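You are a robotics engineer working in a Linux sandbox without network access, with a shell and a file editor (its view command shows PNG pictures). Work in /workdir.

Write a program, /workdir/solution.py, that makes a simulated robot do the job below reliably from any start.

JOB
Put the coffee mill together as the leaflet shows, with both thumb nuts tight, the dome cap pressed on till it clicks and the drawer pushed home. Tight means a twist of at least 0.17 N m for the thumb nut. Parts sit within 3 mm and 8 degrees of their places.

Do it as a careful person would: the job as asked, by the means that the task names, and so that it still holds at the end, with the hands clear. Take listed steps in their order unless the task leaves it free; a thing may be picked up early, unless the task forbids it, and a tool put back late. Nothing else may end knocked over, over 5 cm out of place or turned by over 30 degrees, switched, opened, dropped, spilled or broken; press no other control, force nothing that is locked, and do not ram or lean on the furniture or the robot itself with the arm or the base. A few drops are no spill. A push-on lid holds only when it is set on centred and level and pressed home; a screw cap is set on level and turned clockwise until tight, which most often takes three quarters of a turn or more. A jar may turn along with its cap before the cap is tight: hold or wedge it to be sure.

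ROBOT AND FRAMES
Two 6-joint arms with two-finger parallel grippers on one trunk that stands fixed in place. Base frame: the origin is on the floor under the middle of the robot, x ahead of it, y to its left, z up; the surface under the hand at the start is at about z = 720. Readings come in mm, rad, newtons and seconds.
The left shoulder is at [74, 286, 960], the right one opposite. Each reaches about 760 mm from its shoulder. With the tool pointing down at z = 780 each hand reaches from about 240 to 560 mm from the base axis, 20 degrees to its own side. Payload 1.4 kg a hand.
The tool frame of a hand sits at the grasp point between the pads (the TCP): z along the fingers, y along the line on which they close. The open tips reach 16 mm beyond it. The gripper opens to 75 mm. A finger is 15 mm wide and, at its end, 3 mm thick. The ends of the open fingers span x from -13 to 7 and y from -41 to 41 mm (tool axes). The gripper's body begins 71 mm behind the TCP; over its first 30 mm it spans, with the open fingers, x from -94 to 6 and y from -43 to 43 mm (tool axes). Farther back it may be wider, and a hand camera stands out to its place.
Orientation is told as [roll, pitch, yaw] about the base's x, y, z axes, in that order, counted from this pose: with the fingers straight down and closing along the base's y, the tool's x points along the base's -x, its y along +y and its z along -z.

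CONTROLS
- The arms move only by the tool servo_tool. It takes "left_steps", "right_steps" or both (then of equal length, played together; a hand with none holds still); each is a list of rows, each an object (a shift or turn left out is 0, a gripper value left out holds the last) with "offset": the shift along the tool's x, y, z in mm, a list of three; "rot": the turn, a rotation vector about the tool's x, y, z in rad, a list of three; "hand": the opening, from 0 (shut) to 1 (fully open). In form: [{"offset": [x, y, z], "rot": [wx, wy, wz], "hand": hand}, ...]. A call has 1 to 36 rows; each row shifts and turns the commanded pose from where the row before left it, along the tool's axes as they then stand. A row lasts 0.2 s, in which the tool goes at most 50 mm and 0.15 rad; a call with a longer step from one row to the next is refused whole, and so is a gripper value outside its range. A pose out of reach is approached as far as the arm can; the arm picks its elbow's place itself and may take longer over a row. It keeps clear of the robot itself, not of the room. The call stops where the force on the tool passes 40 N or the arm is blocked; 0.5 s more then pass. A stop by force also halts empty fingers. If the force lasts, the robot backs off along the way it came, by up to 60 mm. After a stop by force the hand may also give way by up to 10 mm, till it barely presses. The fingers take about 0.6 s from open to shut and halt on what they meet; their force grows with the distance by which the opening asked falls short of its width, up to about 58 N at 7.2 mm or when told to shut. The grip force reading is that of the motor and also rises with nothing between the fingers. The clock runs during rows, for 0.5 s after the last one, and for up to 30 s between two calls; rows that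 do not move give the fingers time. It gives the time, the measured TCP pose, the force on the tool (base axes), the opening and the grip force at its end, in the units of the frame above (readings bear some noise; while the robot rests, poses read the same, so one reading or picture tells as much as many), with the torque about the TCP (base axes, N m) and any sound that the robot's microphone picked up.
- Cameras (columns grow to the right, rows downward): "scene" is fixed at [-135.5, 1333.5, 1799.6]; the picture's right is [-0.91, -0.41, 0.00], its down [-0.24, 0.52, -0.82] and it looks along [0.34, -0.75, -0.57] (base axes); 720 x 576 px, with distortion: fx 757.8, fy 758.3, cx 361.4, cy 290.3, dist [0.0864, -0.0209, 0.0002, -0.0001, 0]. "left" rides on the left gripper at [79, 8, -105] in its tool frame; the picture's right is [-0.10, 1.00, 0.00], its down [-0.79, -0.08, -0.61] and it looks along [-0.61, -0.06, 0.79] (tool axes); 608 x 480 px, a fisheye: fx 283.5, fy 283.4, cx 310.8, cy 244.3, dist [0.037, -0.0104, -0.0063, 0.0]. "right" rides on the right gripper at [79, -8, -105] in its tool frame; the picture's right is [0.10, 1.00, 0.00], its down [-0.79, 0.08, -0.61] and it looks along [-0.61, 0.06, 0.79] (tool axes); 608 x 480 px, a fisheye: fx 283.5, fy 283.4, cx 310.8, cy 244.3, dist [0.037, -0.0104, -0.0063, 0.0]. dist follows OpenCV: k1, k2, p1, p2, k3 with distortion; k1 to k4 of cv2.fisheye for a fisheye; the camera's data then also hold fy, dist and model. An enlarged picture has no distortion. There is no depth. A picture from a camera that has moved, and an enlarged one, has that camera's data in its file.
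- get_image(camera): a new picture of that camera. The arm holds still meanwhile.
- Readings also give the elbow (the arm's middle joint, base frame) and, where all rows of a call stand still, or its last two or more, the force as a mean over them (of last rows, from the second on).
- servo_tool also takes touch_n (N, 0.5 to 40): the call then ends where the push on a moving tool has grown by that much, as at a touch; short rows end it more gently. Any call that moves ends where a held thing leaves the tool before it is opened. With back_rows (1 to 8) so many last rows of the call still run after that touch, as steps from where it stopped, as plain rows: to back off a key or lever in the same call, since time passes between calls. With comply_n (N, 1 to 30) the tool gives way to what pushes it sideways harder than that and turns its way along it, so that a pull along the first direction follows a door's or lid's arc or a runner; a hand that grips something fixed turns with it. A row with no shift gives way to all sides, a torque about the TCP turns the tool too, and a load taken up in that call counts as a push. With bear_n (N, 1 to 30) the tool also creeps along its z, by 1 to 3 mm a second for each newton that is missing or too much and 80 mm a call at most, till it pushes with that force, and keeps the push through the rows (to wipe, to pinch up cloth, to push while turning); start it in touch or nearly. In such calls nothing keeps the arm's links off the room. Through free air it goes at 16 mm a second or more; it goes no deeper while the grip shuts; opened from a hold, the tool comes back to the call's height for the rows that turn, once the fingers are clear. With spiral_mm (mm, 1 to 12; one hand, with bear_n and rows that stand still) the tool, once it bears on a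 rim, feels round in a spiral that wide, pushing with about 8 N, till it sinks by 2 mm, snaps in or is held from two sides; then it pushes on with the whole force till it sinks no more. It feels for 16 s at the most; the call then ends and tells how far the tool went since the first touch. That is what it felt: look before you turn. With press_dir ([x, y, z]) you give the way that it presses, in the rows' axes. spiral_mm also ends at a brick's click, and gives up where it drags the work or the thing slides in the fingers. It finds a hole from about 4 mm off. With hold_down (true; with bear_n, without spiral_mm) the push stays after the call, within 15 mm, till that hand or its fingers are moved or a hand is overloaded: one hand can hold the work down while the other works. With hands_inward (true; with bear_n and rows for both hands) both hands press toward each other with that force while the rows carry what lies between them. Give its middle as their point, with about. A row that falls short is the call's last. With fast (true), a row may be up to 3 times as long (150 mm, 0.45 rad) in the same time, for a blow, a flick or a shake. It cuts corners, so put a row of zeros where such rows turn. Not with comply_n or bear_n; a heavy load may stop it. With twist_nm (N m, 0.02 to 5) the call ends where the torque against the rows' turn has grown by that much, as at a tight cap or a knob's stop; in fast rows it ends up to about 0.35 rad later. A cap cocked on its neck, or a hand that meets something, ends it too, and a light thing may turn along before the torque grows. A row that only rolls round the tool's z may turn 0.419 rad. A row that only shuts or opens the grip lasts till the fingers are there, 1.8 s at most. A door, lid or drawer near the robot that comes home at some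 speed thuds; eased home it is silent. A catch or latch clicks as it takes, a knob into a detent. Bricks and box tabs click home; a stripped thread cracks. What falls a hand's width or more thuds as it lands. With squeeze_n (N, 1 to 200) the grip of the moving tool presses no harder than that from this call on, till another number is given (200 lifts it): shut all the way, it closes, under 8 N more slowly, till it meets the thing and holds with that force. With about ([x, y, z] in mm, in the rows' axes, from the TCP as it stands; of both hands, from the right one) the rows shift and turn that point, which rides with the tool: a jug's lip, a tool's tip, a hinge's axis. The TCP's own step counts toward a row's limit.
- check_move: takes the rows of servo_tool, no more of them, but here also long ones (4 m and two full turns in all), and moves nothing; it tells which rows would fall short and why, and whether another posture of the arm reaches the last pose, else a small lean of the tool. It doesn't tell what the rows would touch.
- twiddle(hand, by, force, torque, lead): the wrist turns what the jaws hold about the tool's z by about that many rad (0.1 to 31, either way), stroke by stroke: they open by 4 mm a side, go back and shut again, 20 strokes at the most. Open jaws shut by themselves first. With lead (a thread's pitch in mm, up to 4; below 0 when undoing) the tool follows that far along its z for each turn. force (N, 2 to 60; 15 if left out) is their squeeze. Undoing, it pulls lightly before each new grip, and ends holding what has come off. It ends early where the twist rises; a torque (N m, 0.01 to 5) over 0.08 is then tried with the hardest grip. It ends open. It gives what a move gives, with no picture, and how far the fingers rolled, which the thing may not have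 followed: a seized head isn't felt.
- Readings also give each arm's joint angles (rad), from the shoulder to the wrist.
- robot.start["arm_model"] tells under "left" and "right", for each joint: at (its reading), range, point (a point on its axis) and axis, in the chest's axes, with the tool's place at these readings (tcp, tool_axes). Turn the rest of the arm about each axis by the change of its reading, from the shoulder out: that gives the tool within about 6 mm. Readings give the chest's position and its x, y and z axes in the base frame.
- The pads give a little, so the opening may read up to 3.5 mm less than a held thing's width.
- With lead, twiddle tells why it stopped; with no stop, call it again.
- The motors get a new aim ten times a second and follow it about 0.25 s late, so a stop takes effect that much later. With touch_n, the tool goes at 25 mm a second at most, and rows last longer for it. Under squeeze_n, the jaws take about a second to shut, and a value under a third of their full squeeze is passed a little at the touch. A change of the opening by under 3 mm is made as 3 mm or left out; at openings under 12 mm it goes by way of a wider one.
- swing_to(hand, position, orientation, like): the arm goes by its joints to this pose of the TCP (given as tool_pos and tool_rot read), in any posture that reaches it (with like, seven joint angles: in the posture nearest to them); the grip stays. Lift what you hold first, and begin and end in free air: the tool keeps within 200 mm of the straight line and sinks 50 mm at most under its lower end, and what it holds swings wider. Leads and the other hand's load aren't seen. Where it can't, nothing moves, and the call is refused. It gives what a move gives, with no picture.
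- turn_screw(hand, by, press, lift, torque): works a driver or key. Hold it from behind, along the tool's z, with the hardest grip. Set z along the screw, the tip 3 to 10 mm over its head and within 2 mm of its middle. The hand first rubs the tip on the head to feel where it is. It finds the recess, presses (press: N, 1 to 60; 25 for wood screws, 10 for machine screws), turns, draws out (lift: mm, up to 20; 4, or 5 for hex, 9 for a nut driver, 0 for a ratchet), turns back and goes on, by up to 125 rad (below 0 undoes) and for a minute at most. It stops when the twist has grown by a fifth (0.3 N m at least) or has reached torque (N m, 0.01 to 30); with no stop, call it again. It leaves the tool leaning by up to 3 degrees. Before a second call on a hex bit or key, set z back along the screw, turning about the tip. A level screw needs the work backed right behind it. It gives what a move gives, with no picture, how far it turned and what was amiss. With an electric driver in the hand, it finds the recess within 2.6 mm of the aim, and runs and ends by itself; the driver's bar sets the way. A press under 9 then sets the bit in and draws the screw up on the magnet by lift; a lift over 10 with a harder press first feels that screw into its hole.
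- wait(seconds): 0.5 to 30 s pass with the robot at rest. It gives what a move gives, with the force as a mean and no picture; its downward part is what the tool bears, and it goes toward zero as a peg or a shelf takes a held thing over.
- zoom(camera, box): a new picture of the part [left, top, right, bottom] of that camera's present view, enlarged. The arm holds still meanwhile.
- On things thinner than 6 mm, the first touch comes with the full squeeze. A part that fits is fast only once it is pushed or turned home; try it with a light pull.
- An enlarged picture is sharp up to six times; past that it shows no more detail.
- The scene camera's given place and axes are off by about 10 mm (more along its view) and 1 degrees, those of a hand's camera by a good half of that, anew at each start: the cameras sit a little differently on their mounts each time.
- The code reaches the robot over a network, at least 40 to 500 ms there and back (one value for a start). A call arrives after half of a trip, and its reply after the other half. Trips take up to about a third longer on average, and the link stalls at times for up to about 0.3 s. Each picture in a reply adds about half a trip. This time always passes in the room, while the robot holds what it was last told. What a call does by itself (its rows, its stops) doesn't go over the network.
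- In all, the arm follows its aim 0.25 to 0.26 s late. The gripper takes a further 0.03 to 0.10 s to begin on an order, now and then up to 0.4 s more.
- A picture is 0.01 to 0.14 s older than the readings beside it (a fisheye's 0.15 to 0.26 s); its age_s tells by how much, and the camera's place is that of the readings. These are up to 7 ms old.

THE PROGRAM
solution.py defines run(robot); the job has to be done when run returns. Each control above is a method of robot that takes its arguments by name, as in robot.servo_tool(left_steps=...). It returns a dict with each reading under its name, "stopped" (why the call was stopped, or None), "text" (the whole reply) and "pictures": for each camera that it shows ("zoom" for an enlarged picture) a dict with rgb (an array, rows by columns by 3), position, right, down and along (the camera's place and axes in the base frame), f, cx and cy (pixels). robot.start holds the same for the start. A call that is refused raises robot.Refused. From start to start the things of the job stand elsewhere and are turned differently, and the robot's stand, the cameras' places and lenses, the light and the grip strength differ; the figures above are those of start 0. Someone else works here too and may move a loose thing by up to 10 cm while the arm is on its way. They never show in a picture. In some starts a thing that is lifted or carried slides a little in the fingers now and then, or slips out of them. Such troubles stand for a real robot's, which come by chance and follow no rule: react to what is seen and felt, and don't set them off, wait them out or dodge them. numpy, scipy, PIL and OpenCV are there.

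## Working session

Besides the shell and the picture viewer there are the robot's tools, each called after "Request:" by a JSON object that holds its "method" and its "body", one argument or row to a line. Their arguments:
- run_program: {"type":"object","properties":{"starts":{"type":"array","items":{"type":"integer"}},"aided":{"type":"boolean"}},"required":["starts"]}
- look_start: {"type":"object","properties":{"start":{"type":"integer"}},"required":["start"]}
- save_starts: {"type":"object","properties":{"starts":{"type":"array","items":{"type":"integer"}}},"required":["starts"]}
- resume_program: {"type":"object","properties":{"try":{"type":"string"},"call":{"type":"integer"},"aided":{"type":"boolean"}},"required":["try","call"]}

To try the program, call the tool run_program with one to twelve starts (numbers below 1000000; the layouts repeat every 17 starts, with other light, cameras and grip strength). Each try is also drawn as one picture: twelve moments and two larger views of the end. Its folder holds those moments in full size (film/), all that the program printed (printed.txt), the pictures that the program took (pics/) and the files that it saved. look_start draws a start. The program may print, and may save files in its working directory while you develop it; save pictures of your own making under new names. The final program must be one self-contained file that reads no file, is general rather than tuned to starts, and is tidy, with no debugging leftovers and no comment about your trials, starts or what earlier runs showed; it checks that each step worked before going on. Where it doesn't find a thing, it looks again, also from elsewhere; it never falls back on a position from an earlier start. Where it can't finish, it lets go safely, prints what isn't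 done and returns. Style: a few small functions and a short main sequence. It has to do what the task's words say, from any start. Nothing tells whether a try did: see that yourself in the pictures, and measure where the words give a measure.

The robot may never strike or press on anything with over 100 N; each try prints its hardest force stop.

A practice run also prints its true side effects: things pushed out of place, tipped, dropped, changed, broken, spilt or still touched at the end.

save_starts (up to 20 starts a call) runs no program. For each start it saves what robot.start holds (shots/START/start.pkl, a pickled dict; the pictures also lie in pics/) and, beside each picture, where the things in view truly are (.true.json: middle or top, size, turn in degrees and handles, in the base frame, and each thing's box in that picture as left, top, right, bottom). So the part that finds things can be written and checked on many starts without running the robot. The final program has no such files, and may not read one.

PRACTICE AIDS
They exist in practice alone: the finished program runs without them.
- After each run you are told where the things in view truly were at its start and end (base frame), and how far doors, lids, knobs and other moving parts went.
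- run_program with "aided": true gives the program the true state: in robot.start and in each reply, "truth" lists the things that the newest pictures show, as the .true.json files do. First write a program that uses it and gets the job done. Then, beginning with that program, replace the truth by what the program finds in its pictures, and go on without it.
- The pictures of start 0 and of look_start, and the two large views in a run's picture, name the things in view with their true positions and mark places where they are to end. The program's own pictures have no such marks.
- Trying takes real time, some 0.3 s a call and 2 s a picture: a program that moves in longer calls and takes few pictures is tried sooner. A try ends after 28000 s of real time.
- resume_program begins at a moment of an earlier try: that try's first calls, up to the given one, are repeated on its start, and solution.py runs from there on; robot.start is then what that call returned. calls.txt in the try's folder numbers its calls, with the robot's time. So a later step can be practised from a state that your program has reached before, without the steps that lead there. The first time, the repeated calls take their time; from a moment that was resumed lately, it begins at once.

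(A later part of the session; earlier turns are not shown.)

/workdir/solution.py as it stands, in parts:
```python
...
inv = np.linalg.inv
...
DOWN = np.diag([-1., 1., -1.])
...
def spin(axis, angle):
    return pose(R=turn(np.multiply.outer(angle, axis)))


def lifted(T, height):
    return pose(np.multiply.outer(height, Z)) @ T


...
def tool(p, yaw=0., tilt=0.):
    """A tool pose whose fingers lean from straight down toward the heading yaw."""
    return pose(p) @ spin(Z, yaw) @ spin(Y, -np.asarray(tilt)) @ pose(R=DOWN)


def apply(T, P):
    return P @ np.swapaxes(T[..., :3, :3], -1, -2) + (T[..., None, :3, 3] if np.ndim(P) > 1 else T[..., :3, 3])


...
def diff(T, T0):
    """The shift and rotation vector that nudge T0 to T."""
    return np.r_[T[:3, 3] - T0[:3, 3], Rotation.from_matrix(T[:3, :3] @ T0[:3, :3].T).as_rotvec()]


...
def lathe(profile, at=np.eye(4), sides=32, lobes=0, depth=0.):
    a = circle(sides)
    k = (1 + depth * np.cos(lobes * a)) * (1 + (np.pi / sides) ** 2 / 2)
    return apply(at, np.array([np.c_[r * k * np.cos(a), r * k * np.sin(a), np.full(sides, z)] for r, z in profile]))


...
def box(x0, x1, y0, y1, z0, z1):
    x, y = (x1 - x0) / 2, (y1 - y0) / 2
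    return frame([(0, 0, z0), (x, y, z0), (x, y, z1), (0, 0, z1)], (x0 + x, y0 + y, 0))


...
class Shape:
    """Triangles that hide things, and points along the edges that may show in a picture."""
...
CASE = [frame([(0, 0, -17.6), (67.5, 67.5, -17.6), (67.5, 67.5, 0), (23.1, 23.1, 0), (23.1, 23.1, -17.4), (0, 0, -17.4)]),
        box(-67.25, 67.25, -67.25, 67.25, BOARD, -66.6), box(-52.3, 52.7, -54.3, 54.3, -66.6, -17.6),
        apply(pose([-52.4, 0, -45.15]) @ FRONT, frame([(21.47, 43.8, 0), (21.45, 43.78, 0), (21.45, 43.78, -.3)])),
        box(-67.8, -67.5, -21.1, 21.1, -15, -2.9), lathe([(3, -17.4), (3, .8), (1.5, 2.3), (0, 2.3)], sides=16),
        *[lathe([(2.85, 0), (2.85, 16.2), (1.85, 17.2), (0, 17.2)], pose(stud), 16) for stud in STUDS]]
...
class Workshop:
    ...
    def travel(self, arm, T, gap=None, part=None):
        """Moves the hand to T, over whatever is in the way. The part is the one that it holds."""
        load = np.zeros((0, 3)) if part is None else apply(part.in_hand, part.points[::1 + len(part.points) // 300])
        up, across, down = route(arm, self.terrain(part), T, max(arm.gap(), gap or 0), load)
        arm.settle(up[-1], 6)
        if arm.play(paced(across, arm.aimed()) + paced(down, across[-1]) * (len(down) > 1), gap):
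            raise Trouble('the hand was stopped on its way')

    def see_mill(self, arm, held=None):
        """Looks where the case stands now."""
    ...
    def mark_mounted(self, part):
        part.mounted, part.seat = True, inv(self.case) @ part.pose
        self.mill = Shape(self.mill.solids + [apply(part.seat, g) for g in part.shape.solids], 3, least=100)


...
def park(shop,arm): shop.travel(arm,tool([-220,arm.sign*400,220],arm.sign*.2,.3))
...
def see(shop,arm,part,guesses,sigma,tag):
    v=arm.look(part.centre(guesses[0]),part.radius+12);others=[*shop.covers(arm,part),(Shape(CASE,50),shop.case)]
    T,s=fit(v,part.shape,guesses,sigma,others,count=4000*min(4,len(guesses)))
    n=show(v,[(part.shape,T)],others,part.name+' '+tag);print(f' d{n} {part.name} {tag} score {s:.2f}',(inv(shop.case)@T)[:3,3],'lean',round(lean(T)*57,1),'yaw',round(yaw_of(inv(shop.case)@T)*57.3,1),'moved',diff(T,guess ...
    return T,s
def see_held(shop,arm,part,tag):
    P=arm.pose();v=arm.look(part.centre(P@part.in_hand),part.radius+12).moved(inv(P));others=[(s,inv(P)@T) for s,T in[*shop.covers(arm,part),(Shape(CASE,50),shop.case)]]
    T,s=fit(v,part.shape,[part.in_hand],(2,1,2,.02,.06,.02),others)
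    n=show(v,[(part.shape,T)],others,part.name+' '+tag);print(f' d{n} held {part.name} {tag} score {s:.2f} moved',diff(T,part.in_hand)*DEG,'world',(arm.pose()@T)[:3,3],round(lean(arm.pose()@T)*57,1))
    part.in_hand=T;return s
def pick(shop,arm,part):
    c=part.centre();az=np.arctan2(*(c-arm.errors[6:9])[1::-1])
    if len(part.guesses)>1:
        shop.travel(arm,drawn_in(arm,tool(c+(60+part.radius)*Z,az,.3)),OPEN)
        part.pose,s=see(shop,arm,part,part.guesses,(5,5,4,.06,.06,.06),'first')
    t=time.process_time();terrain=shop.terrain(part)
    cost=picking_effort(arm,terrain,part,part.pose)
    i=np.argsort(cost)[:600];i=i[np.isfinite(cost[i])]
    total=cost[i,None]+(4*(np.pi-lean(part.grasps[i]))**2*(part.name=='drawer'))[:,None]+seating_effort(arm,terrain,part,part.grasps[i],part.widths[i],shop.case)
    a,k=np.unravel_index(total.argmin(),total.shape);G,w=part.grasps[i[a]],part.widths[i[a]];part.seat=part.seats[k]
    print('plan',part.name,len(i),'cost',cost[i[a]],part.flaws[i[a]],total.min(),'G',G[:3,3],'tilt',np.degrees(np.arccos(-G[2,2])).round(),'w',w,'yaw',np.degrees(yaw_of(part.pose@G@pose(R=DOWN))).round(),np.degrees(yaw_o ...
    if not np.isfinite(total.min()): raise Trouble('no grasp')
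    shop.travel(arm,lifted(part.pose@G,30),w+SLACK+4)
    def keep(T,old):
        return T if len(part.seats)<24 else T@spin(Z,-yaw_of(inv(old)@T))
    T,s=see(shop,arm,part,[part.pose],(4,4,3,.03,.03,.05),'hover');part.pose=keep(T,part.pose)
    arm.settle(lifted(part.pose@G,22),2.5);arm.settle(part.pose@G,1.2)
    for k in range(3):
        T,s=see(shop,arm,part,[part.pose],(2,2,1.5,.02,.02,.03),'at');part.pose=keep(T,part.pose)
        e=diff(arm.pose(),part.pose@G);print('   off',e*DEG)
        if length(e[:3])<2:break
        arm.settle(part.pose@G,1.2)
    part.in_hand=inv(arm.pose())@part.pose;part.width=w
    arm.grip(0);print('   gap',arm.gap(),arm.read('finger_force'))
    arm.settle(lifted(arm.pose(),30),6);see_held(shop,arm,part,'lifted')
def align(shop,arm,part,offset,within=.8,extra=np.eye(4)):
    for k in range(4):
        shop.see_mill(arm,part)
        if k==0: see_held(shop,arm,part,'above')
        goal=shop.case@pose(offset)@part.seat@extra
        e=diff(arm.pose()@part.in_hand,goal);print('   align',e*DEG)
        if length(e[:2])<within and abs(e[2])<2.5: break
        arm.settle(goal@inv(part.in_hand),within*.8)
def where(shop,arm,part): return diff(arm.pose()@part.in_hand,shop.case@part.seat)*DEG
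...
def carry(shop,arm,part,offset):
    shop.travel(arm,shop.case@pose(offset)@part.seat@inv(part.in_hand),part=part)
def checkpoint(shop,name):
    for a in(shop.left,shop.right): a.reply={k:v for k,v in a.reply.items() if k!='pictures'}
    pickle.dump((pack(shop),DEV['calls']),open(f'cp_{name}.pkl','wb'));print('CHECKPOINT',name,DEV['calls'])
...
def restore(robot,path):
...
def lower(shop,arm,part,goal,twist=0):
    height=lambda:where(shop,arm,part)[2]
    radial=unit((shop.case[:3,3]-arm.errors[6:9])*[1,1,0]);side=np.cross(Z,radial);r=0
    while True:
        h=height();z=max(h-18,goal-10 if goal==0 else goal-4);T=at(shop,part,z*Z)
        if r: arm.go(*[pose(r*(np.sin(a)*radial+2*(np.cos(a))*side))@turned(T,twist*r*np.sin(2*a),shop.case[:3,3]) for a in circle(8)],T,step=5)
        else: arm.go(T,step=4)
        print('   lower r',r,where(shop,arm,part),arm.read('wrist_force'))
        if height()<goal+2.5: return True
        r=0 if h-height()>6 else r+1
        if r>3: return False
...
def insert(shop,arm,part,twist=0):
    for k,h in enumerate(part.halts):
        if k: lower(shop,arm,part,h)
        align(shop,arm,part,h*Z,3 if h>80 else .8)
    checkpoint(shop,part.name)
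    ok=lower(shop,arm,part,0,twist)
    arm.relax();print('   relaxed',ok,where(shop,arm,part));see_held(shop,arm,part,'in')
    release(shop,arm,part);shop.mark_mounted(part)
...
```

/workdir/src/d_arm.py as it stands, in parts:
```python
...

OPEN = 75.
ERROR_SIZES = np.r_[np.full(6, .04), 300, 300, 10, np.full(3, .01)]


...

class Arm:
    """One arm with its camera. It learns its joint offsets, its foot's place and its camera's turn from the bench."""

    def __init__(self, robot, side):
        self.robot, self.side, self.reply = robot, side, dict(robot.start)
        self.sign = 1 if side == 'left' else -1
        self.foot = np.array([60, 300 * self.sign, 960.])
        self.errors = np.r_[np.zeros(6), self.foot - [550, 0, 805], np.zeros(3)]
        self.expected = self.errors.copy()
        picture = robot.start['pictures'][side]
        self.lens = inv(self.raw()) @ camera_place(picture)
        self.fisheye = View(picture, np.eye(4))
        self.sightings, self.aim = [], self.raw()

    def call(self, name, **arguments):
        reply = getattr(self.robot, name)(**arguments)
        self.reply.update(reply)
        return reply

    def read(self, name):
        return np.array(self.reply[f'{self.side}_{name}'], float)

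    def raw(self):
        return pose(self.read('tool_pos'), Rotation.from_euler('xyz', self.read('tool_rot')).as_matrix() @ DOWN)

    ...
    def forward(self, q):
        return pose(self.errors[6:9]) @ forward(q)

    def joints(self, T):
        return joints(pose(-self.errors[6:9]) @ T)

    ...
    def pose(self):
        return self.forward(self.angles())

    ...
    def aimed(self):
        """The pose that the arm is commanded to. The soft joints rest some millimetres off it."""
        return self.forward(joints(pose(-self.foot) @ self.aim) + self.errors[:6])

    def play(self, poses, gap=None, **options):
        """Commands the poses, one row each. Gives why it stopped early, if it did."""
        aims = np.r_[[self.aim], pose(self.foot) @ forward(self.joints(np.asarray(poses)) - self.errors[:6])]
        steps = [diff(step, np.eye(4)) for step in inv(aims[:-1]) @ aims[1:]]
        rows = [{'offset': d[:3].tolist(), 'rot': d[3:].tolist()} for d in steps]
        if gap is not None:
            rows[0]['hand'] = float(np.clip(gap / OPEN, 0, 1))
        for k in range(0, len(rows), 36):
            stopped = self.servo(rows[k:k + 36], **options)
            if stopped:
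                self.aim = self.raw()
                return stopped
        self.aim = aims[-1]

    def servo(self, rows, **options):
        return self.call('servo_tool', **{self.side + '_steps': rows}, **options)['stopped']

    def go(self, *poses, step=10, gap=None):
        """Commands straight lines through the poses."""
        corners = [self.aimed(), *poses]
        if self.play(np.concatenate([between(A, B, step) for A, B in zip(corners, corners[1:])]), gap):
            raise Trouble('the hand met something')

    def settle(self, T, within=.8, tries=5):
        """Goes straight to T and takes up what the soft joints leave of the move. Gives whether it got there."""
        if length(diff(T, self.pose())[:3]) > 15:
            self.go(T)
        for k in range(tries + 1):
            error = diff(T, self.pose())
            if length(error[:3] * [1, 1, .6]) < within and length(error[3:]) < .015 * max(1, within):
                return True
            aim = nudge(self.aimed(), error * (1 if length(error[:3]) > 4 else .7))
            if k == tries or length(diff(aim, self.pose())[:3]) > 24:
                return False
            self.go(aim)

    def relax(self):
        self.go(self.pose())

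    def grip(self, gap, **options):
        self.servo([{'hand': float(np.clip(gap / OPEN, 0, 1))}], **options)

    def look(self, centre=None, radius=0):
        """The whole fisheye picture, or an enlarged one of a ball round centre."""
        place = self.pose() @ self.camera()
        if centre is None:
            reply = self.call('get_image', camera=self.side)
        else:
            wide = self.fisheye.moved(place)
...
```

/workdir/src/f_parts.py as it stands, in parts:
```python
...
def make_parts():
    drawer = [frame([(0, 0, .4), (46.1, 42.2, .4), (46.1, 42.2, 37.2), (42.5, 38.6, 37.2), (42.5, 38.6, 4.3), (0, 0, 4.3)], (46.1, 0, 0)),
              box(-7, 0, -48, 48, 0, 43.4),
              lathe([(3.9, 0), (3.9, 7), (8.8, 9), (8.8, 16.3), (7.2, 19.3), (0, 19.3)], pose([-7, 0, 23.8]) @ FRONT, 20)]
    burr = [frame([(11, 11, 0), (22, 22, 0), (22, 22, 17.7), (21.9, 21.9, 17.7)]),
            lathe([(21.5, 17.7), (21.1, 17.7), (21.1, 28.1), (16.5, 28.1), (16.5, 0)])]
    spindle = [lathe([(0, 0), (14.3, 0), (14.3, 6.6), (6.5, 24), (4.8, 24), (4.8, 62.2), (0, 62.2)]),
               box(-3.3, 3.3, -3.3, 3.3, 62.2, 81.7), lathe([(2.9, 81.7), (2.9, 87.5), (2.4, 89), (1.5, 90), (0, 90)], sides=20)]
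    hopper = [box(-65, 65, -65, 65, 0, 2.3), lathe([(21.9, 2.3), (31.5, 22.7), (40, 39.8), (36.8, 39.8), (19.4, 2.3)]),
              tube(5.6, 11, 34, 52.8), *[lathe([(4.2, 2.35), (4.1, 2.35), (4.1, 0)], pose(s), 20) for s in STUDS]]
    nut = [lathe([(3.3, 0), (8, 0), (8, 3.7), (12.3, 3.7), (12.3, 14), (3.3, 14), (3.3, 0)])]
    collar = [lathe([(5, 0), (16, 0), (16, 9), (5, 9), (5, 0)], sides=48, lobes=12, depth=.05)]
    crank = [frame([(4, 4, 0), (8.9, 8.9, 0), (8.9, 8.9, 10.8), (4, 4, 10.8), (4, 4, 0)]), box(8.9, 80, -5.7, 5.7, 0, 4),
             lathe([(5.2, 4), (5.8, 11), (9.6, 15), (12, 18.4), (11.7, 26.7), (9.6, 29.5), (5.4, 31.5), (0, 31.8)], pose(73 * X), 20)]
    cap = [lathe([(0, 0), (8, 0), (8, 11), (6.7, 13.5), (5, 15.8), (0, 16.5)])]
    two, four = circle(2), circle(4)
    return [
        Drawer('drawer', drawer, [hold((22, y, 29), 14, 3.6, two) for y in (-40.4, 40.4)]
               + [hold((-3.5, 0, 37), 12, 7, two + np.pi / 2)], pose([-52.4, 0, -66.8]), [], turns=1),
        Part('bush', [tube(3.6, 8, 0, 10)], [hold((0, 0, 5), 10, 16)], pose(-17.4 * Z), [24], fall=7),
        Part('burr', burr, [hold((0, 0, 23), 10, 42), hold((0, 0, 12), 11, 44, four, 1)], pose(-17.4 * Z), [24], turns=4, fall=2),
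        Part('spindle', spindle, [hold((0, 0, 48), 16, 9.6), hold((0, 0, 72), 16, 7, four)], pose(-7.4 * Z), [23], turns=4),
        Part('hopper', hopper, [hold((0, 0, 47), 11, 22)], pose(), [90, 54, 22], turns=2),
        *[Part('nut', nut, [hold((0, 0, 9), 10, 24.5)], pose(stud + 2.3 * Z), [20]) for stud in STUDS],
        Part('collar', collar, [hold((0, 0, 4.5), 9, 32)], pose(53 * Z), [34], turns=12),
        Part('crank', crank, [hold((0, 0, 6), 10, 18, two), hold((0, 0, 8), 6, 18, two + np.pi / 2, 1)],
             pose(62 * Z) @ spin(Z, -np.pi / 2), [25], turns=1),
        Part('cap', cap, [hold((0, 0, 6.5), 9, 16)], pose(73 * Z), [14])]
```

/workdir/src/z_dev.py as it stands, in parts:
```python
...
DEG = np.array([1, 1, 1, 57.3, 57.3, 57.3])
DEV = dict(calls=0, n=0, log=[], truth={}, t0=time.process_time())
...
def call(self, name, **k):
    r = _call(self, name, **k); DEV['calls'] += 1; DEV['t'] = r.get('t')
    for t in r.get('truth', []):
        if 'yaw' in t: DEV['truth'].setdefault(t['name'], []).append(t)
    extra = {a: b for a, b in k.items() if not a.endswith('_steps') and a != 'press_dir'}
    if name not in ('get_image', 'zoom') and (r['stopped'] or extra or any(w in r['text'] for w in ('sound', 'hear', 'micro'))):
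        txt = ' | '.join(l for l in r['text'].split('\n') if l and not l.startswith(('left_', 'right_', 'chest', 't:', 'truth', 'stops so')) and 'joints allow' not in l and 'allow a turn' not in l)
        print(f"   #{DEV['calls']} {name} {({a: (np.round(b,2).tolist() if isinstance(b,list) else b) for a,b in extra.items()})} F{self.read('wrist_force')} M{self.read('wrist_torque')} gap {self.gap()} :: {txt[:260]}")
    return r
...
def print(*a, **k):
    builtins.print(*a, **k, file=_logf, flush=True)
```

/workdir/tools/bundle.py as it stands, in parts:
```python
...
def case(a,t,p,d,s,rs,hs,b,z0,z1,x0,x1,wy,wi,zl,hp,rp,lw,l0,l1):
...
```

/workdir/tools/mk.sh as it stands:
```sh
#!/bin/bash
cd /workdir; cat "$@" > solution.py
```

View /workdir/v/a.png

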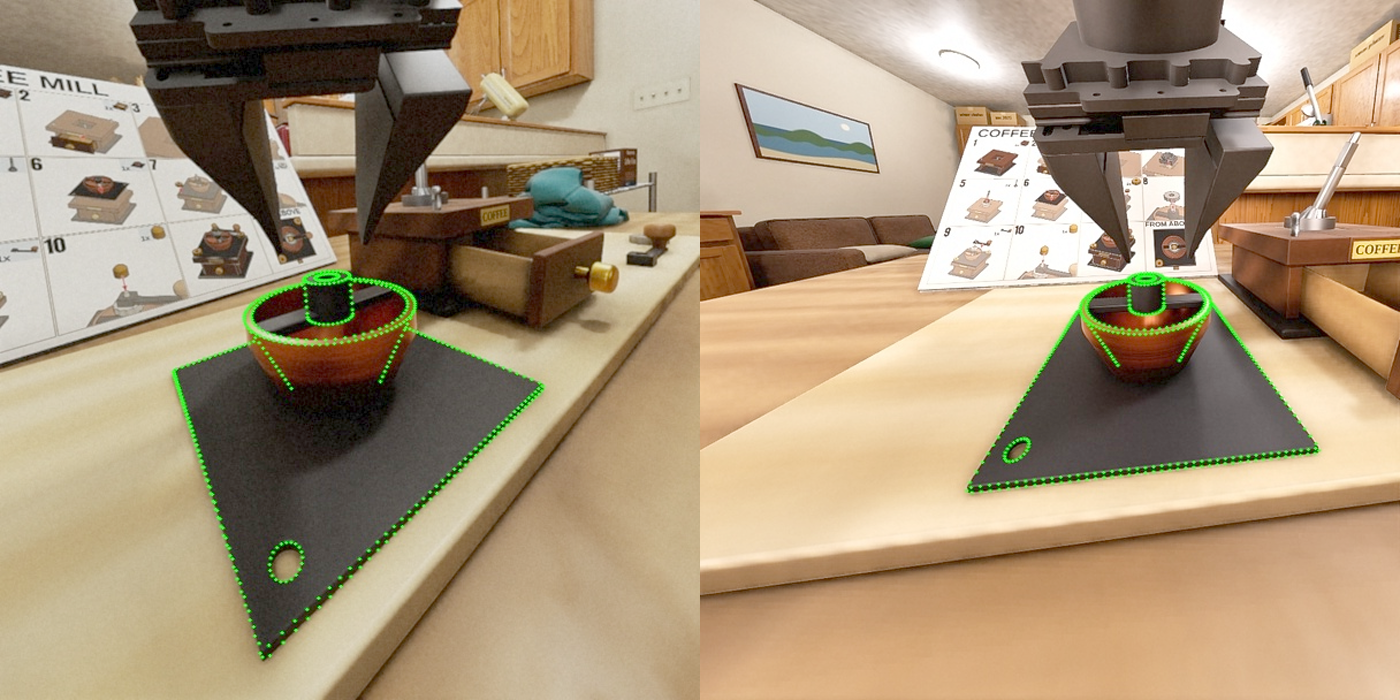

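```bash
cd /workdir; sed -n 43,50p runs/015_start7/log.txt | cut -c1-420; ls shots/0 shots/0/pics; ls runs/015_start5/pics | head -30 | tr '\n' ' '
```

```text
   push -19 False [-65.73   0.36  -5.1    2.66   0.21  -4.22] [-24.1   8.2  25.7]
   #88 servo_tool {} F[ 0.  -1.2  0.6] M[ 0.07  0.09 -0.04] gap 13.9 :: stopped in row 2 (left hand): the force on the tool passed its limit at 40 N (the readings are from after the stop); the commanded pose is now the measured one
TROUBLE the hand met something
plan bush 390 cost 2.056775405507193 2.028309488734613 3.4876962498338204 G [ 0.    3.76 18.76] tilt 24.0 w 16 yaw 24.0 45.0 t 0.2
 d15 bush hover score 0.96 [-217.31   44.07  -83.99] lean 0.6 yaw 114.3 moved [-2.23  2.09  2.65  0.57 -0.15  0.35]
 d16 bush at score 0.96 [-217.04   42.71  -83.53] lean 0.6 yaw 114.3 moved [ 0.27 -1.36  0.46  0.   -0.01  0.35]
   off [-0.31  0.28  0.23  0.03 -0.18  0.  ]
   gap 14.9 51.4
shots/0:
pics
start.pkl

shots/0/pics:
000_left.json
000_left.png
000_left.true.json
000_right.json
000_right.png
000_right.true.json
000_scene.json
000_scene.png
000_scene.true.json
000_left.json 000_left.png 000_right.json 000_right.png 000_scene.json 000_scene.png 007_zoom.json 007_zoom.png 009_zoom.json 009_zoom.png 010_right.json 010_right.png 013_right.json 013_right.png 015_right.json 015_right.png 018_right.json 018_right.png 020_right.json 020_right.png 025_zoom.json 025_zoom.png 028_zoom.json 028_zoom.png 029_left.json 029_left.png 031_left.json 031_left.png 034_left.json 034_left.png 
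```

```bash
cd /workdir
python - <<'E'
import re
s=open('/workdir/src/d_arm.py').read()
s=s.replace("""OPEN = 75.
""","""OPEN = 75.
STIFFNESS = np.array([80, 80, 80, 10, 10, 10]) * 1e3
""")
s=s.replace("""        self.sightings, self.aim = [], self.raw()
""","""        self.sightings, self.aim, self.lost = [], self.raw(), False
        self.force, self.applied = np.zeros(3), np.zeros(3)
""")
s=s.replace('''        return self.forward(joints(pose(-self.foot) @ self.aim) + self.errors[:6])
''','''        q = aim = joints(pose(-self.foot) @ self.aim) + self.errors[:6]
        for _ in range(4):
            q = aim - lead(q, self.applied)
        return self.forward(q)
''')
s=s.replace('''        aims = np.r_[[self.aim], pose(self.foot) @ forward(self.joints(np.asarray(poses)) - self.errors[:6])]
''','''        q = self.joints(np.asarray(poses))
        forces = np.linspace(self.applied, self.force, len(q) + 1)[1:]
        aims = np.r_[[self.aim], pose(self.foot) @ forward(q + lead(q, forces) - self.errors[:6])]
''')
s=s.replace('''                self.aim = self.raw()
                return stopped
        self.aim = aims[-1]
''','''                self.aim, self.applied, self.lost = self.raw(), np.zeros(3), True
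                return stopped
        self.aim, self.applied = aims[-1], self.force
''')
s=s.replace('''class Arm:
''','''def lead(q, force):
    """How far the soft joints have to be commanded beyond q for the tool to exert that force."""
    shifts = forward(q[..., None, :] + 1e-5 * np.eye(6))[..., :3, 3] - forward(q)[..., None, :3, 3]
    return (shifts * force[..., None, :]).sum(-1) / 1e-5 / STIFFNESS


class Arm:
''')
s=s.replace('''    def relax(self):
        self.go(self.pose())
''','''    def relax(self):
        self.force = np.zeros(3)
        self.go(self.pose())

    def resync(self):
        """A stop leaves the commanded pose unknown. A swing on the spot, in free air, sets it anew."""
        T, self.applied = self.aim, self.applied
        angles = Rotation.from_matrix(T[:3, :3] @ DOWN).as_euler('xyz')
        self.call('swing_to', hand=self.side, position=T[:3, 3].tolist(), orientation=angles.tolist(),
                  like=[*self.read('joint angles').tolist()])
        self.lost = False
''')
open('/workdir/src/d_arm.py','w').write(s)
s=open('/workdir/src/f_parts.py').read()
s=s.replace("lathe([(21.9, 2.3), (31.5, 22.7), (40, 39.8), (36.8, 39.8), (19.4, 2.3)]),","lathe([(24, 2.3), (29, 10), (35.5, 22.7), (40, 39.8), (36.8, 39.8), (32.5, 22.7), (22, 2.3)]),\n              box(-4, 4, -36, 36, 34, 38),")
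open('/workdir/src/f_parts.py','w').write(s)
s=open('/workdir/src/z_dev.py').read()
s=s.replace("    for t in r.get('truth'","    if name=='servo_tool': DEV['last']=self\n    for t in r.get('truth'")
s+='''
_play = Arm.play
def play(self, *a, **k):
    r = _play(self, *a, **k)
    DEV['log'].append((self.side, joints(pose(-self.foot) @ self.aim), joints(pose(-self.foot) @ self.raw()), self.read('wrist_force'), self.read('wrist_torque'), self.force.copy(), r))
    pickle.dump(DEV['log'], open('servo.pkl', 'wb'))
    return r
Arm.play = play
'''
open('/workdir/src/z_dev.py','w').write(s)
E
cat > /tmp/m.py <<'E'
def push_drawer(shop,arm,part):
    R=spin(Y,-.25)@tool([0,0,0],-arm.sign*np.pi/2,.3);face=np.array([-26.3,0,23.8])
    grip=lambda T: pose(apply(T,face))@R@pose([5,-arm.sign*5.1,-2])
    shop.see_mill(arm,part)
    part.pose=shop.case@pose([-60,0,-5])@part.seat@spin(Y,-.1)
    shop.travel(arm,pose([-25,0,0])@grip(part.pose),0)
    shop.see_mill(arm,part)
    part.pose,s=see(shop,arm,part,[part.pose],(5,3,3,.03,.03,.03),'knob')
    for k in range(12):
        x=(inv(shop.case)@part.pose)[0,3]+52.4
        if x>-1:break
        T=pose([min(12,3-x),0,0])@grip(part.pose);T[1,3]=grip(shop.case@part.seat)[1,3]
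        ok=arm.settle(T,2,3);print('   push',round(x,1),ok,diff(arm.pose(),T)*DEG,arm.read('wrist_force'))
        shop.see_mill(arm,part)
        g=pose([apply(arm.pose(),np.array([-5,arm.sign*5.1,2]))[0]-apply(part.pose,face)[0],0,0])@part.pose
        part.pose,s=see(shop,arm,part,[g],(4,2,3,.02,.05,.03),'pushed')
    arm.go(pose([-25,0,0])@arm.pose());arm.settle(lifted(arm.pose(),40),5)
    shop.see_mill(arm,part);part.pose,s=see(shop,arm,part,[part.pose],(4,2,2,.02,.05,.03),'home')
    shop.mill=Shape(CASE,3,least=100)
    for p in shop.parts[:4]: shop.mark_mounted(p)
def run(robot):
    shop=restore(robot,'/workdir/runs/015_start5/cp_prehopper.pkl');L=shop.left
    shop.parts[0].mounted=False;shop.mill=Shape(CASE,3,least=100)
    for p in shop.parts[1:4]: shop.mark_mounted(p)
    print('before',diff(L.raw(),L.aim)*DEG);L.aim=pose([10,0,0])@L.aim;L.resync();print('after',diff(L.raw(),L.aim)*DEG,L.reply['text'])
    L.go(pose([20,0,0])@L.aimed());print('then',diff(L.raw(),L.aim)*DEG)
    shop.travel(L,tool([-170,100,80],-.6,.3))
    push_drawer(shop,L,shop.parts[0]);checkpoint(shop,'pushed')
    part=shop.parts[4]
    pick(shop,L,part);carry(shop,L,part,(part.halts[0]+8)*Z);checkpoint(shop,'carried');insert(shop,L,part,.012)
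    park(shop,L);checkpoint(shop,'end')
E
python - <<'E'
s=open('/workdir/old/x6.py').read()
s=s.replace("    arm.settle(lifted(arm.pose(),30),6);see_held(shop,arm,part,'lifted')","    arm.force=Z*6.*(part.name=='hopper');T=lifted(arm.pose(),30);arm.go(T,step=5);print('   lift',diff(arm.pose(),T)*DEG,arm.read('wrist_force'));arm.settle(T,6);see_held(shop,arm,part,'lifted')")
s=s.replace("        print('   lower r',r,where(shop,arm,part),arm.read('wrist_force'))","        print('   lower r',r,where(shop,arm,part),arm.read('wrist_force'))")
open('/workdir/old/x6.py','w').write(s)
E
tools/mk.sh src/[a-g]_*.py src/z_dev.py old/x6.py /tmp/m.py; python -c "import ast;ast.parse(open('solution.py').read())"
```

```text
(no output)
```

Request:
{"method": "resume_program", "body": {
  "try": "015_start5",
  "call": 220,
  "aided": true
}}

```text
start 5: the program ran to its end; ended at 433 s after 103 calls; force stops 0; side effects: none; picture: runs/016_start5/film.png
truly, at the start (base frame, mm): brass bush middle [389.0, -94.0, 725.0], turned -6.0 degrees; ring burr middle [646.0, -291.0, 746.0], turned -40.0 degrees; burr spindle middle [575.0, -205.0, 777.0], turned -174.0 degrees; bean hopper middle [515.0, 98.0, 758.0], turned -90.0 degrees; notched collar middle [484.0, -349.0, 736.0], turned -157.0 degrees; mill crank middle [468.0, -266.0, 747.0], turned -90.0 degrees; grounds drawer middle [513.0, 284.0, 754.0], turned -42.0 degrees; thumb nut middle [514.0, -168.0, 739.0], turned -40.0 degrees; thumb nut middle [405.0, -257.0, 727.0], turned -135.0 degrees; dome cap middle [404.0, -325.0, 728.0], turned -156.0 degrees; coffee mill case middle [585.0, -65.0, 777.0], turned -90.0 degrees; mill board middle [550.0, -65.0, 726.0], turned -90.0 degrees
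truly, at the end (base frame, mm): ring burr middle [587.0, -67.0, 802.0], turned 1.0 degrees; burr spindle middle [585.0, -63.0, 843.0], turned -93.0 degrees; bean hopper middle [583.0, -61.0, 849.0], turned -89.0 degrees; notched collar middle [485.0, -349.0, 736.0], turned -157.0 degrees; mill crank middle [469.0, -266.0, 747.0], turned -90.0 degrees; grounds drawer middle [569.0, -67.0, 762.0], turned -90.0 degrees; thumb nut middle [515.0, -168.0, 739.0], turned -40.0 degrees; thumb nut middle [405.0, -257.0, 727.0], turned -135.0 degrees; dome cap middle [404.0, -325.0, 728.0], turned -156.0 degrees; teal gym shorts middle [659.0, -574.0, 754.0], its own corners (two of the hem, then the upper outer ends) [[613.0, -564.0, 721.0], [622.0, -693.0, 721.0], [726.0, -693.0, 725.0], [752.0, -544.0, 722.0]], the middle of its top edge [679.0, -650.0, 721.0], 18% lying open
```

```bash
cd /workdir; cat runs/016_start5/log.txt | cut -c1-200 | grep -v "^left_\|^right_\|^chest"; cat > /tmp/t.py <<'E'
exec(open('/workdir/tools/lib.py').read())
def jac(q):
    T=forward(q);return np.array([diff(forward(q+1e-5*d),T)/1e-5 for d in np.eye(6)])
L=pickle.load(open('runs/016_start5/servo.pkl','rb'))
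D=np.array([l[1]-l[2] for l in L]);Tq=np.array([-jac(l[2])@np.r_[l[3]/1000,l[4]] for l in L])
import matplotlib
E
python /tmp/t.py
```

```text
before [ 0.65  1.52 -2.46  0.25  0.27  0.18]
   #221 swing_to {'hand': 'left', 'position': [374.85, 331.08, 1021.76], 'orientation': [-0.02, -0.28, 0.16], 'like': [-0.11, 0.05, 0.0, 1.6, 1.21, 1.57, 0.05]} F[-2.1  0.1 -1.9] M[0.03 0.02 0.  ] gap
after [-0.75  0.92 -0.26  0.36 -0.06 -0.03] t: 301.3
then [-0.51  0.89 -0.55  0.28 -0.32 -0.06]
 d1 mill score 0.83 [ 2.81 -0.1   0.3  -0.2   0.24 -0.52]
 d2 mill score 0.68 [ 2.28 -1.51  1.69 -0.65 -0.01  0.42]
 d3 drawer knob score 0.80 [-109.85   -0.43  -69.64] lean 4.5 yaw -1.1 moved [-4.4   1.63  1.51 -0.78  0.11  0.13]
   push -57.5 True [ 0.43 -1.14 -0.19 -0.09  0.14 -0.04] [-7.4  5.1  1.6]
 d4 mill score 0.67 [ 3.15  0.96  1.94 -0.44 -0.21  0.68]
 d5 drawer pushed score 0.75 [-98.69  -2.3  -68.47] lean 3.6 yaw 0.3 moved [-0.12  0.49  1.07 -0.01  0.87  1.72]
   push -46.3 True [ 0.98  0.18 -0.67  0.15 -0.15 -0.18] [ 3.3 -3.3 -0.9]
 d6 mill score 0.71 [ 1.71 -1.45  2.48 -0.51 -0.1   0.37]
 d7 drawer pushed score 0.76 [-81.76  -1.29 -66.07] lean 0.8 yaw -0.6 moved [ 2.35 -0.82  3.16 -0.08  4.23 -1.29]
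   push -29.4 True [-1.58 -0.55  1.33 -0.16  0.45 -0.07] [-1.6 -0.1  0.7]
 d8 mill score 0.71 [ 3.2   0.21  1.79 -0.65 -0.09  0.59]
 d9 drawer pushed score 0.78 [-72.34  -2.49 -66.45] lean 0.8 yaw 0.1 moved [ 0.51  0.07 -1.02  0.15  0.07  0.91]
   push -19.9 True [ 0.8  -0.92  1.68 -0.28 -0.35  0.01] [-3.3  2.3  0. ]
 d10 mill score 0.70 [ 3.21  0.92  1.39 -0.59 -0.04  0.65]
 d11 drawer pushed score 0.88 [-58.85  -1.38 -66.59] lean 0.7 yaw 0.8 moved [ 0.65  1.97 -0.48  1.03 -0.78  0.81]
   push -6.4 False [-2.4  -0.72 -0.77 -0.09  0.58 -0.17] [ 0.3 -2.   0.6]
 d12 mill score 0.68 [ 3.89  1.33  1.99 -0.49 -0.07  0.58]
 d13 drawer pushed score 0.80 [-51.94  -1.86 -66.68] lean 1.9 yaw 0.5 moved [ 0.58  0.2   0.49  0.36 -1.56 -0.38]
 d14 mill score 0.79 [ 3.18 -1.78  2.04 -0.73 -0.14  0.37]
 d15 drawer home score 0.80 [-52.52  -0.85 -65.7 ] lean 1.2 yaw 0.6 moved [-1.23 -2.19  0.97 -0.11  0.93 -0.09]
CHECKPOINT pushed 253
plan hopper 600 cost 1.427447439110893 0.0 4.78297599286357 G [-6.89  3.98 50.12] tilt 48.0 w 22 yaw -30.0 -30.0 t 0.1
 d16 hopper hover score 0.84 [-71.12 167.93 -72.52] lean 0.2 yaw 0.0 moved [ 1.14  1.75  0.63 -0.18 -0.14  0.42]
 d17 hopper at score 0.82 [-71.86 168.25 -72.97] lean 0.2 yaw 0.1 moved [-0.74  0.31 -0.46  0.04  0.08  0.06]
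   off [ 1.27 -0.26  2.03 -0.32 -0.11  0.09]
 d18 hopper at score 0.81 [-72.15 167.71 -72.94] lean 0.1 yaw 0.1 moved [-0.29 -0.55  0.03  0.2  -0.   -0.01]
   off [ 1.36 -0.24  1.78 -0.35 -0.13 -0.13]
 d19 hopper at score 0.81 [-72.37 167.56 -73.42] lean 0.1 yaw -0.0 moved [-0.21 -0.16 -0.48 -0.    0.02 -0.11]
   off [ 0.62 -0.49  1.28 -0.35 -0.29 -0.05]
   gap 21.6 51.1
   lift [ 8.72 -3.57 10.79 -0.78 -2.38  0.21] [-1.   1.8 -6.8]
 d20 held hopper lifted score 0.82 moved [ 2.14 -0.47  3.4  -1.   -0.45 -1.59] world [-56.59 158.38 -32.34] 3.3
CHECKPOINT carried 276
 d21 mill score 0.88 [ 6.59 -1.48  3.33 -0.62 -0.02  0.24]
 d22 held hopper above score 0.82 moved [ 0.06  0.12 -0.01 -0.14  0.09  0.04] world [ 10.98  -5.93 127.34] 4.2
   align [ 4.43 -5.43 34.01 -2.01 -3.33 -0.08]
 d23 mill score 0.86 [ 7.82 -0.27  3.4  -0.62 -0.05  0.35]
   align [ 6.19 -6.17 22.99 -1.79 -2.68 -0.24]
 d24 mill score 0.86 [ 7.91 -0.33  2.68 -0.57 -0.17  0.63]
   align [ 7.21 -5.54 24.34 -1.87 -2.69 -0.37]
 d25 mill score 0.85 [ 7.6  -1.27  3.12 -0.54 -0.47  0.83]
   align [ 9.32 -4.68 19.91 -1.81 -2.8  -0.22]
   lower r 0 [  8.08  -5.13 111.46  -2.01  -2.88  -0.18] [-1.7  0.7 -4.5]
   lower r 1 [  7.57  -4.42 111.52  -1.91  -2.75  -0.06] [-1.2  1.5 -4.5]
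   lower r 2 [  8.15  -5.55 118.18  -2.14  -3.22   0.14] [-4.   2.6 -4. ]
   lower r 3 [  6.92  -4.15 121.89  -2.01  -2.89   0.17] [-3.5  1.7 -4.2]
 d26 mill score 0.91 [ 6.63 -0.52  3.18 -0.54 -0.16  0.46]
 d27 held hopper above score 0.83 moved [-0.    0.    0.04  0.   -0.02 -0.01] world [ 14.54  -5.43 124.99] 4.2
   align [ 8.07 -5.42 67.81 -2.04 -3.2   0.54]
 d28 mill score 0.88 [ 8.16 -0.71  3.29 -0.98 -0.87  1.  ]
   align [ 8.81 -5.88 20.67 -1.42 -2.13 -0.03]
 d29 mill score 0.86 [ 8.16 -0.73  2.76 -1.09 -1.    1.02]
   align [ 8.95 -5.9  18.21 -1.5  -2.28 -0.05]
 d30 mill score 0.87 [ 7.62 -0.95  2.06 -1.15 -0.96  1.07]
   align [ 8.87 -5.89 17.08 -1.54 -2.47  0.02]
   lower r 0 [ 7.93 -5.3  71.39 -1.61 -2.56 -0.1 ] [ 1.  -0.6 -2.7]
   lower r 1 [ 8.19 -5.01 71.41 -1.64 -2.61  0.02] [ 2.  -1.6 -3.2]
   lower r 2 [ 7.98 -4.7  70.61 -1.64 -2.61  0.02] [-1.1  1.9 -4.2]
   lower r 3 [ 8.03 -4.3  72.98 -1.82 -2.76 -0.07] [-1.5  1.2 -3.2]
 d31 mill score 0.86 [ 7.41 -1.55  2.17 -1.08 -1.01  0.95]
 d32 held hopper above score 0.84 moved [ 0.04  0.01 -0.08 -0.03  0.01  0.  ] world [15.58 -5.19 75.06] 4.7
   align [ 8.56 -4.05 50.9  -1.86 -2.71  0.07]
 d33 mill score 0.83 [ 6.29 -1.6   2.44 -1.02 -1.01  0.93]
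   align [12.18 -6.94 28.69 -2.28 -3.23  0.09]
 d34 mill score 0.85 [ 6.1  -1.61  2.69 -0.97 -0.98  0.91]
   align [12.18 -6.96 28.5  -2.27 -3.17  0.1 ]
 d35 mill score 0.84 [ 6.01 -1.81  2.63 -1.1  -1.11  0.88]
   align [13.83 -8.09 28.73 -2.46 -3.51  0.14]
CHECKPOINT hopper 311
   lower r 0 [ 9.82 -5.56 51.11 -1.85 -2.61  0.02] [-1.8  1.4 -5.5]
   lower r 1 [ 9.52 -5.41 50.78 -1.8  -2.84 -0.04] [-0.8 -0.5 -3.8]
   lower r 2 [ 8.65 -6.52 51.73 -1.81 -2.98  0.05] [ 5.9 -3.8 -3.7]
   lower r 3 [ 8.53 -5.1  52.56 -1.86 -2.73 -0.18] [-1.4  1.4 -3.9]
   relaxed False [-6.81  6.61 26.89  0.82  1.05  0.02]
 d36 held hopper in score 0.83 moved [ 0.03  0.15 -0.48 -0.28  0.19 -0.02] world [-1.04  5.13 29.81] 0.0
   opened [ 1.17  2.92 36.32 -0.13 -0.62  0.31]
 d37 mill score 0.61 [ 5.35 -2.25  0.86 -0.52 -0.56  0.9 ]
 d38 hopper released score 0.78 [-4.79  5.27 18.29] lean 0.6 yaw 0.2 moved [  1.35  -2.01 -10.75  -0.38  -0.4   -0.04]
CHECKPOINT end 323Traceback (most recent call last):
  File "/tmp/t.py", line 6, in <module>
    import matplotlib
ModuleNotFoundError: No module named 'matplotlib'
```

```bash
cd /workdir; cat > /tmp/t.py <<'E'
exec(open('/workdir/tools/lib.py').read())
def jac(q):
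    T=forward(q);return np.array([diff(forward(q+1e-5*d),T)/1e-5 for d in np.eye(6)])
L=pickle.load(open('runs/016_start5/servo.pkl','rb'))
D=np.array([l[1]-l[2] for l in L]);Tq=np.array([-jac(l[2])@np.r_[l[3]/1000,l[4]] for l in L])
for l,d,t in zip(L,D,Tq): print(l[5][2],(d*1000).round(),t.round(2),(lead(l[2],Z)*1000).round(1))
E
python /tmp/t.py | awk 'NR%2==0'
```

```text
0.0 [-4.  3. -1. -4. -3. -7.] [-0.21  0.45  1.38  1.06 -0.12 -0.02] [ 0.  -5.3 -3.4 -2.5 -0.3  0.1]
0.0 [  8.  17. -16. -25.   8.  -9.] [ 0.73  0.15 -1.13 -1.16  0.14 -0.23] [ 0.  -6.4 -3.6 -5.5  1.7 -0.9]
0.0 [  3.  12. -10.  -2.  10.  -3.] [0.45 1.02 2.04 1.54 0.13 0.16] [-0.  -6.7 -3.8 -6.8  1.8 -1.1]
0.0 [-1.  6. -6.  9.  7.  4.] [0.19 0.46 1.24 1.04 0.1  0.16] [ 0.  -6.6 -3.7 -6.2  1.8 -1. ]
0.0 [  4.   7.  -5. -12.   6.  -5.] [ 0.6   0.17 -0.12 -0.22  0.13 -0.07] [ 0.  -6.8 -3.8 -6.1  1.6 -1. ]
0.0 [  8.  10.  -2. -22.   9.  -5.] [ 0.82 -1.08 -2.44 -2.42  0.16 -0.44] [ 0.  -7.  -3.9 -6.   1.6 -0.9]
0.0 [ 10.  11.  -5. -26.  19.  -8.] [0.78 0.66 0.64 0.42 0.17 0.03] [ 0.  -7.  -3.9 -6.1  1.5 -0.9]
0.0 [ -3.  -7. -10.   7.   3.   3.] [-0.48 -0.89 -0.88 -0.5  -0.1  -0.06] [ 0.  -6.7 -3.8 -5.7  1.6 -0.9]
0.0 [ -3.   2. -27.  20.   1.   2.] [-0.28 -1.22 -1.53 -1.14 -0.06 -0.18] [ 0.  -6.7 -3.9 -5.9  1.5 -0.9]
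0.0 [ 3.  6. -2. -2. -3.  5.] [ 0.08  0.52  0.58  0.23  0.03 -0.04] [  0.   -5.9  -4.  -14.5  -1.2  -0. ]
0.0 [ 4. 11.  3. -9. -3. -3.] [ 0.38  0.9   0.01 -0.05  0.15 -0.04] [  0.   -5.9  -3.9 -14.6  -1.2   0. ]
0.0 [ 1. 16. -1.  4.  2. -6.] [-0.07  1.44  0.55  0.22  0.06 -0.03] [  0.   -5.9  -3.9 -14.8  -1.2   0. ]
0.0 [ 3. 20. -2. 12.  4. -8.] [ 0.11  1.11  0.06 -0.03  0.11 -0.09] [  0.   -5.9  -3.9 -14.7  -1.2   0. ]
0.0 [-0. 22.  5.  7. 12. -6.] [-0.29  1.7   0.5   0.19  0.01 -0.  ] [  0.   -5.9  -3.9 -14.6  -1.2   0. ]
0.0 [  1.  24.   3.  15.  15. -10.] [ 0.03  1.99  0.72  0.3   0.18 -0.05] [  0.   -5.9  -3.9 -14.7  -1.1  -0. ]
6.0 [  2. -28. -16. -63. -11.  -2.] [-0.6  -3.46 -2.84 -1.31 -0.24  0.06] [  0.   -6.   -4.3 -15.6  -1.   -0.1]
6.0 [ -0. -15. -25. -61.   4.   6.] [-0.51 -1.82 -1.27 -0.59 -0.13  0.02] [  0.   -7.8  -5.1 -16.1   0.1  -0. ]
6.0 [  1. -21. -22. -66.   1.   1.] [ 0.23 -2.29 -1.95 -1.19  0.03 -0.04] [  0.   -7.8  -5.1 -15.9   0.   -0. ]
6.0 [ -1. -25. -30. -51.   2.   1.] [ 0.43 -0.42  1.66  2.29  0.17  0.02] [  0.   -7.8  -5.1 -16.    0.1  -0. ]
6.0 [ -1. -20. -47. -43.   4.   1.] [-0.33 -2.8  -2.1  -1.07 -0.06  0.04] [  0.   -7.8  -5.1 -16.    0.1  -0. ]
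6.0 [  0. -14. -46. -47.   0.  -2.] [ 0.37 -2.57 -2.24 -1.42  0.08  0.01] [  0.   -7.8  -5.1 -16.    0.1  -0. ]
6.0 [ -0. -35. -16. -68.   2.   1.] [-0.36 -2.   -0.81  0.   -0.11  0.03] [  0.   -7.8  -5.2 -16.    0.1  -0. ]
6.0 [  1. -35. -17. -66.   2.   3.] [ 0.08 -2.19 -1.62 -0.76  0.   -0.02] [  0.   -7.8  -5.2 -16.1   0.1  -0. ]
6.0 [  1. -32. -22. -62.   0.   1.] [ 0.14 -1.97 -0.89 -0.09  0.02  0.03] [ -0.   -7.8  -5.2 -16.1   0.1  -0. ]
6.0 [ -1. -23. -33. -56.   3.   2.] [-0.08 -2.09 -1.72 -0.91 -0.01  0.02] [  0.   -7.8  -5.2 -16.2   0.1  -0. ]
6.0 [ -2. -22.  -8. -73.   3.  -0.] [ 0.34 -1.76 -1.13 -0.46  0.11 -0.02] [  0.   -7.8  -5.2 -16.4   0.1  -0. ]
6.0 [ -2. -24. -10. -60.   2.  -1.] [-0.07 -1.32 -0.52 -0.05 -0.01 -0.02] [  0.   -7.9  -5.2 -16.6   0.1  -0. ]
6.0 [ -1. -29. -33. -49.   2.   3.] [ 0.55 -2.4  -1.66 -0.69  0.14 -0.05] [  0.   -7.8  -5.2 -16.3   0.1  -0. ]
6.0 [ -1. -24. -37. -51.   5.   3.] [-0.21 -2.55 -2.03 -1.01 -0.02  0.01] [  0.   -7.8  -5.2 -16.3   0.1  -0. ]
0.0 [ -1.   3. -27.  14.  -3.  -0.] [ 0.14 -2.14 -3.21 -2.32  0.08 -0.02] [  0.   -7.7  -5.1 -15.2   0.2  -0. ]
0.0 [ 5.  3.  1.  2. -3. -3.] [ 0.11  0.07  0.24  0.17  0.05 -0.02] [ 0.  -3.6 -3.4 -2.7 -0.3  0.1]
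```

```bash
cd /workdir
sed -i "s/arm.force=Z\*6.\*(part.name=='hopper')/arm.force=Z*3.5*(part.name=='hopper')/" old/x6.py
sed -i "s/length(diff(aim, self.pose())\[:3\]) > 24/length(diff(aim, self.pose())[:3]) > 30/" src/d_arm.py
cat > /tmp/m.py <<'E'
def run(robot):
    shop=restore(robot,'/workdir/runs/016_start5/cp_pushed.pkl');L,R=shop.left,shop.right
    part=shop.parts[4]
    pick(shop,L,part);carry(shop,L,part,(part.halts[0]+8)*Z);checkpoint(shop,'carried');insert(shop,L,part,.012)
    park(shop,L);checkpoint(shop,'hopperon')
    part=shop.parts[5]
    pick(shop,R,part);carry(shop,R,part,(part.halts[0]+8)*Z);align(shop,R,part,part.halts[0]*Z);checkpoint(shop,'nut')
    lower(shop,R,part,11);see_held(shop,R,part,'on');checkpoint(shop,'nuton')
E
tools/mk.sh src/[a-g]_*.py src/z_dev.py old/x6.py /tmp/m.py; python -c "import ast;ast.parse(open('solution.py').read())"
```

```text
(no output)
```

Request:
{"method": "resume_program", "body": {
  "try": "016_start5",
  "call": 253,
  "aided": true
}}

```text
start 5: the program crashed; ended at 381 s after 30 calls; force stops 1, the hardest at 40 N; side effects: none; picture: runs/017_start5/film.png
truly, at the start (base frame, mm): brass bush middle [389.0, -94.0, 725.0], turned -6.0 degrees; ring burr middle [646.0, -291.0, 746.0], turned -40.0 degrees; burr spindle middle [575.0, -205.0, 777.0], turned -174.0 degrees; bean hopper middle [515.0, 98.0, 758.0], turned -90.0 degrees; notched collar middle [484.0, -349.0, 736.0], turned -157.0 degrees; mill crank middle [468.0, -266.0, 747.0], turned -90.0 degrees; grounds drawer middle [513.0, 284.0, 754.0], turned -42.0 degrees; thumb nut middle [514.0, -168.0, 739.0], turned -40.0 degrees; thumb nut middle [405.0, -257.0, 727.0], turned -135.0 degrees; dome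 cap middle [404.0, -325.0, 728.0], turned -156.0 degrees; coffee mill case middle [585.0, -65.0, 777.0], turned -90.0 degrees; mill board middle [550.0, -65.0, 726.0], turned -90.0 degrees
truly, at the end (base frame, mm): ring burr middle [587.0, -67.0, 802.0], turned 1.0 degrees; burr spindle middle [589.0, -66.0, 843.0], turned -93.0 degrees; bean hopper middle [518.0, 97.0, 758.0], turned -88.0 degrees; notched collar middle [485.0, -349.0, 736.0], turned -157.0 degrees; mill crank middle [469.0, -266.0, 747.0], turned -90.0 degrees; grounds drawer middle [569.0, -67.0, 762.0], turned -90.0 degrees; thumb nut middle [515.0, -168.0, 739.0], turned -40.0 degrees; thumb nut middle [405.0, -257.0, 727.0], turned -135.0 degrees; dome cap middle [404.0, -325.0, 728.0], turned -156.0 degrees; coffee mill case middle [588.0, -66.0, 777.0], turned -90.0 degrees; mill board middle [551.0, -65.0, 726.0], turned -90.0 degrees; coffee mill leaflet middle [815.0, 146.0, 853.0], turned -80.0 degrees; teal gym shorts middle [659.0, -574.0, 754.0], its own corners (two of the hem, then the upper outer ends) [[613.0, -564.0, 721.0], [622.0, -693.0, 721.0], [726.0, -693.0, 725.0], [752.0, -544.0, 722.0]], the middle of its top edge [679.0, -650.0, 721.0], 18% lying open
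Traceback (most recent call last):
  File "solution.py", line 990, in run
    pick(shop,L,part);carry(shop,L,part,(part.halts[0]+8)*Z);checkpoint(shop,'carried');insert(shop,L,part,.012)
                                                                                        ~~~~~~^^^^^^^^^^^^^^^^^^
  File "solution.py", line 982, in insert
    align(shop,arm,part,h*Z,3 if h>80 else .8)
    ~~~~~^^^^^^^^^^^^^^^^^^^^^^^^^^^^^^^^^^^^^
  File "solution.py", line 906, in align
    shop.see_mill(arm,part)
    ~~~~~~~~~~~~~^^^^^^^^^^
  File "solution.py", line 794, in see_mill
    raise Trouble('the case is not where it was')
<run_path>.Trouble: the case is not where it was
```

```bash
cd /workdir; cat runs/017_start5/log.txt | cut -c1-200 | grep -v "^left_\|^right_\|^chest"; tail -3 runs/017_start5/printed.txt
```

```text
plan hopper 600 cost 1.427447439110893 0.0 4.78297599286357 G [-6.89  3.98 50.12] tilt 48.0 w 22 yaw -30.0 -30.0 t 0.1
 d1 hopper hover score 0.84 [-71.03 167.45 -72.48] lean 0.3 yaw 0.1 moved [ 1.23  1.27  0.67 -0.21 -0.22  0.45]
 d2 hopper at score 0.82 [-72.01 168.21 -72.77] lean 0.1 yaw 0.1 moved [-0.98  0.75 -0.3   0.16  0.15  0.02]
   off [ 1.22 -1.05  1.62 -0.53 -0.16 -0.1 ]
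 d3 hopper at score 0.82 [-72.12 168.26 -73.05] lean 0.2 yaw 0.2 moved [-0.11  0.04 -0.29  0.19 -0.02  0.12]
   off [ 1.14 -1.11  1.51 -0.5  -0.21 -0.14]
 d4 hopper at score 0.83 [-71.93 168.57 -73.12] lean 0.2 yaw 0.2 moved [ 0.18  0.31 -0.07  0.02 -0.01  0.03]
   off [ 0.45 -1.21  1.01 -0.16 -0.28 -0.07]
   #277 servo_tool {} F[-4.   0.4  0.8] M[-0.04 -0.2   0.09] gap 22.3 :: stopped in row 1 (left hand): the force on the tool passed its limit at 40 N (the readings are from after the stop); the comman
   gap 22.3 32.1
   lift [ 20.14 -14.25  42.45  -4.16  -7.22  -1.44] [ 0.6  0.3 -0.4]
 d5 held hopper lifted score 0.41 moved [ 3.27  1.15 -4.94  1.49 -0.51 -0.43] world [-45.04 151.97   5.27] 9.3
CHECKPOINT carried 282
 d6 mill score 0.10 [ 3.36  0.07  1.85 -0.78 -0.14  0.39]
  File "solution.py", line 794, in see_mill
    raise Trouble('the case is not where it was')
<run_path>.Trouble: the case is not where it was
```

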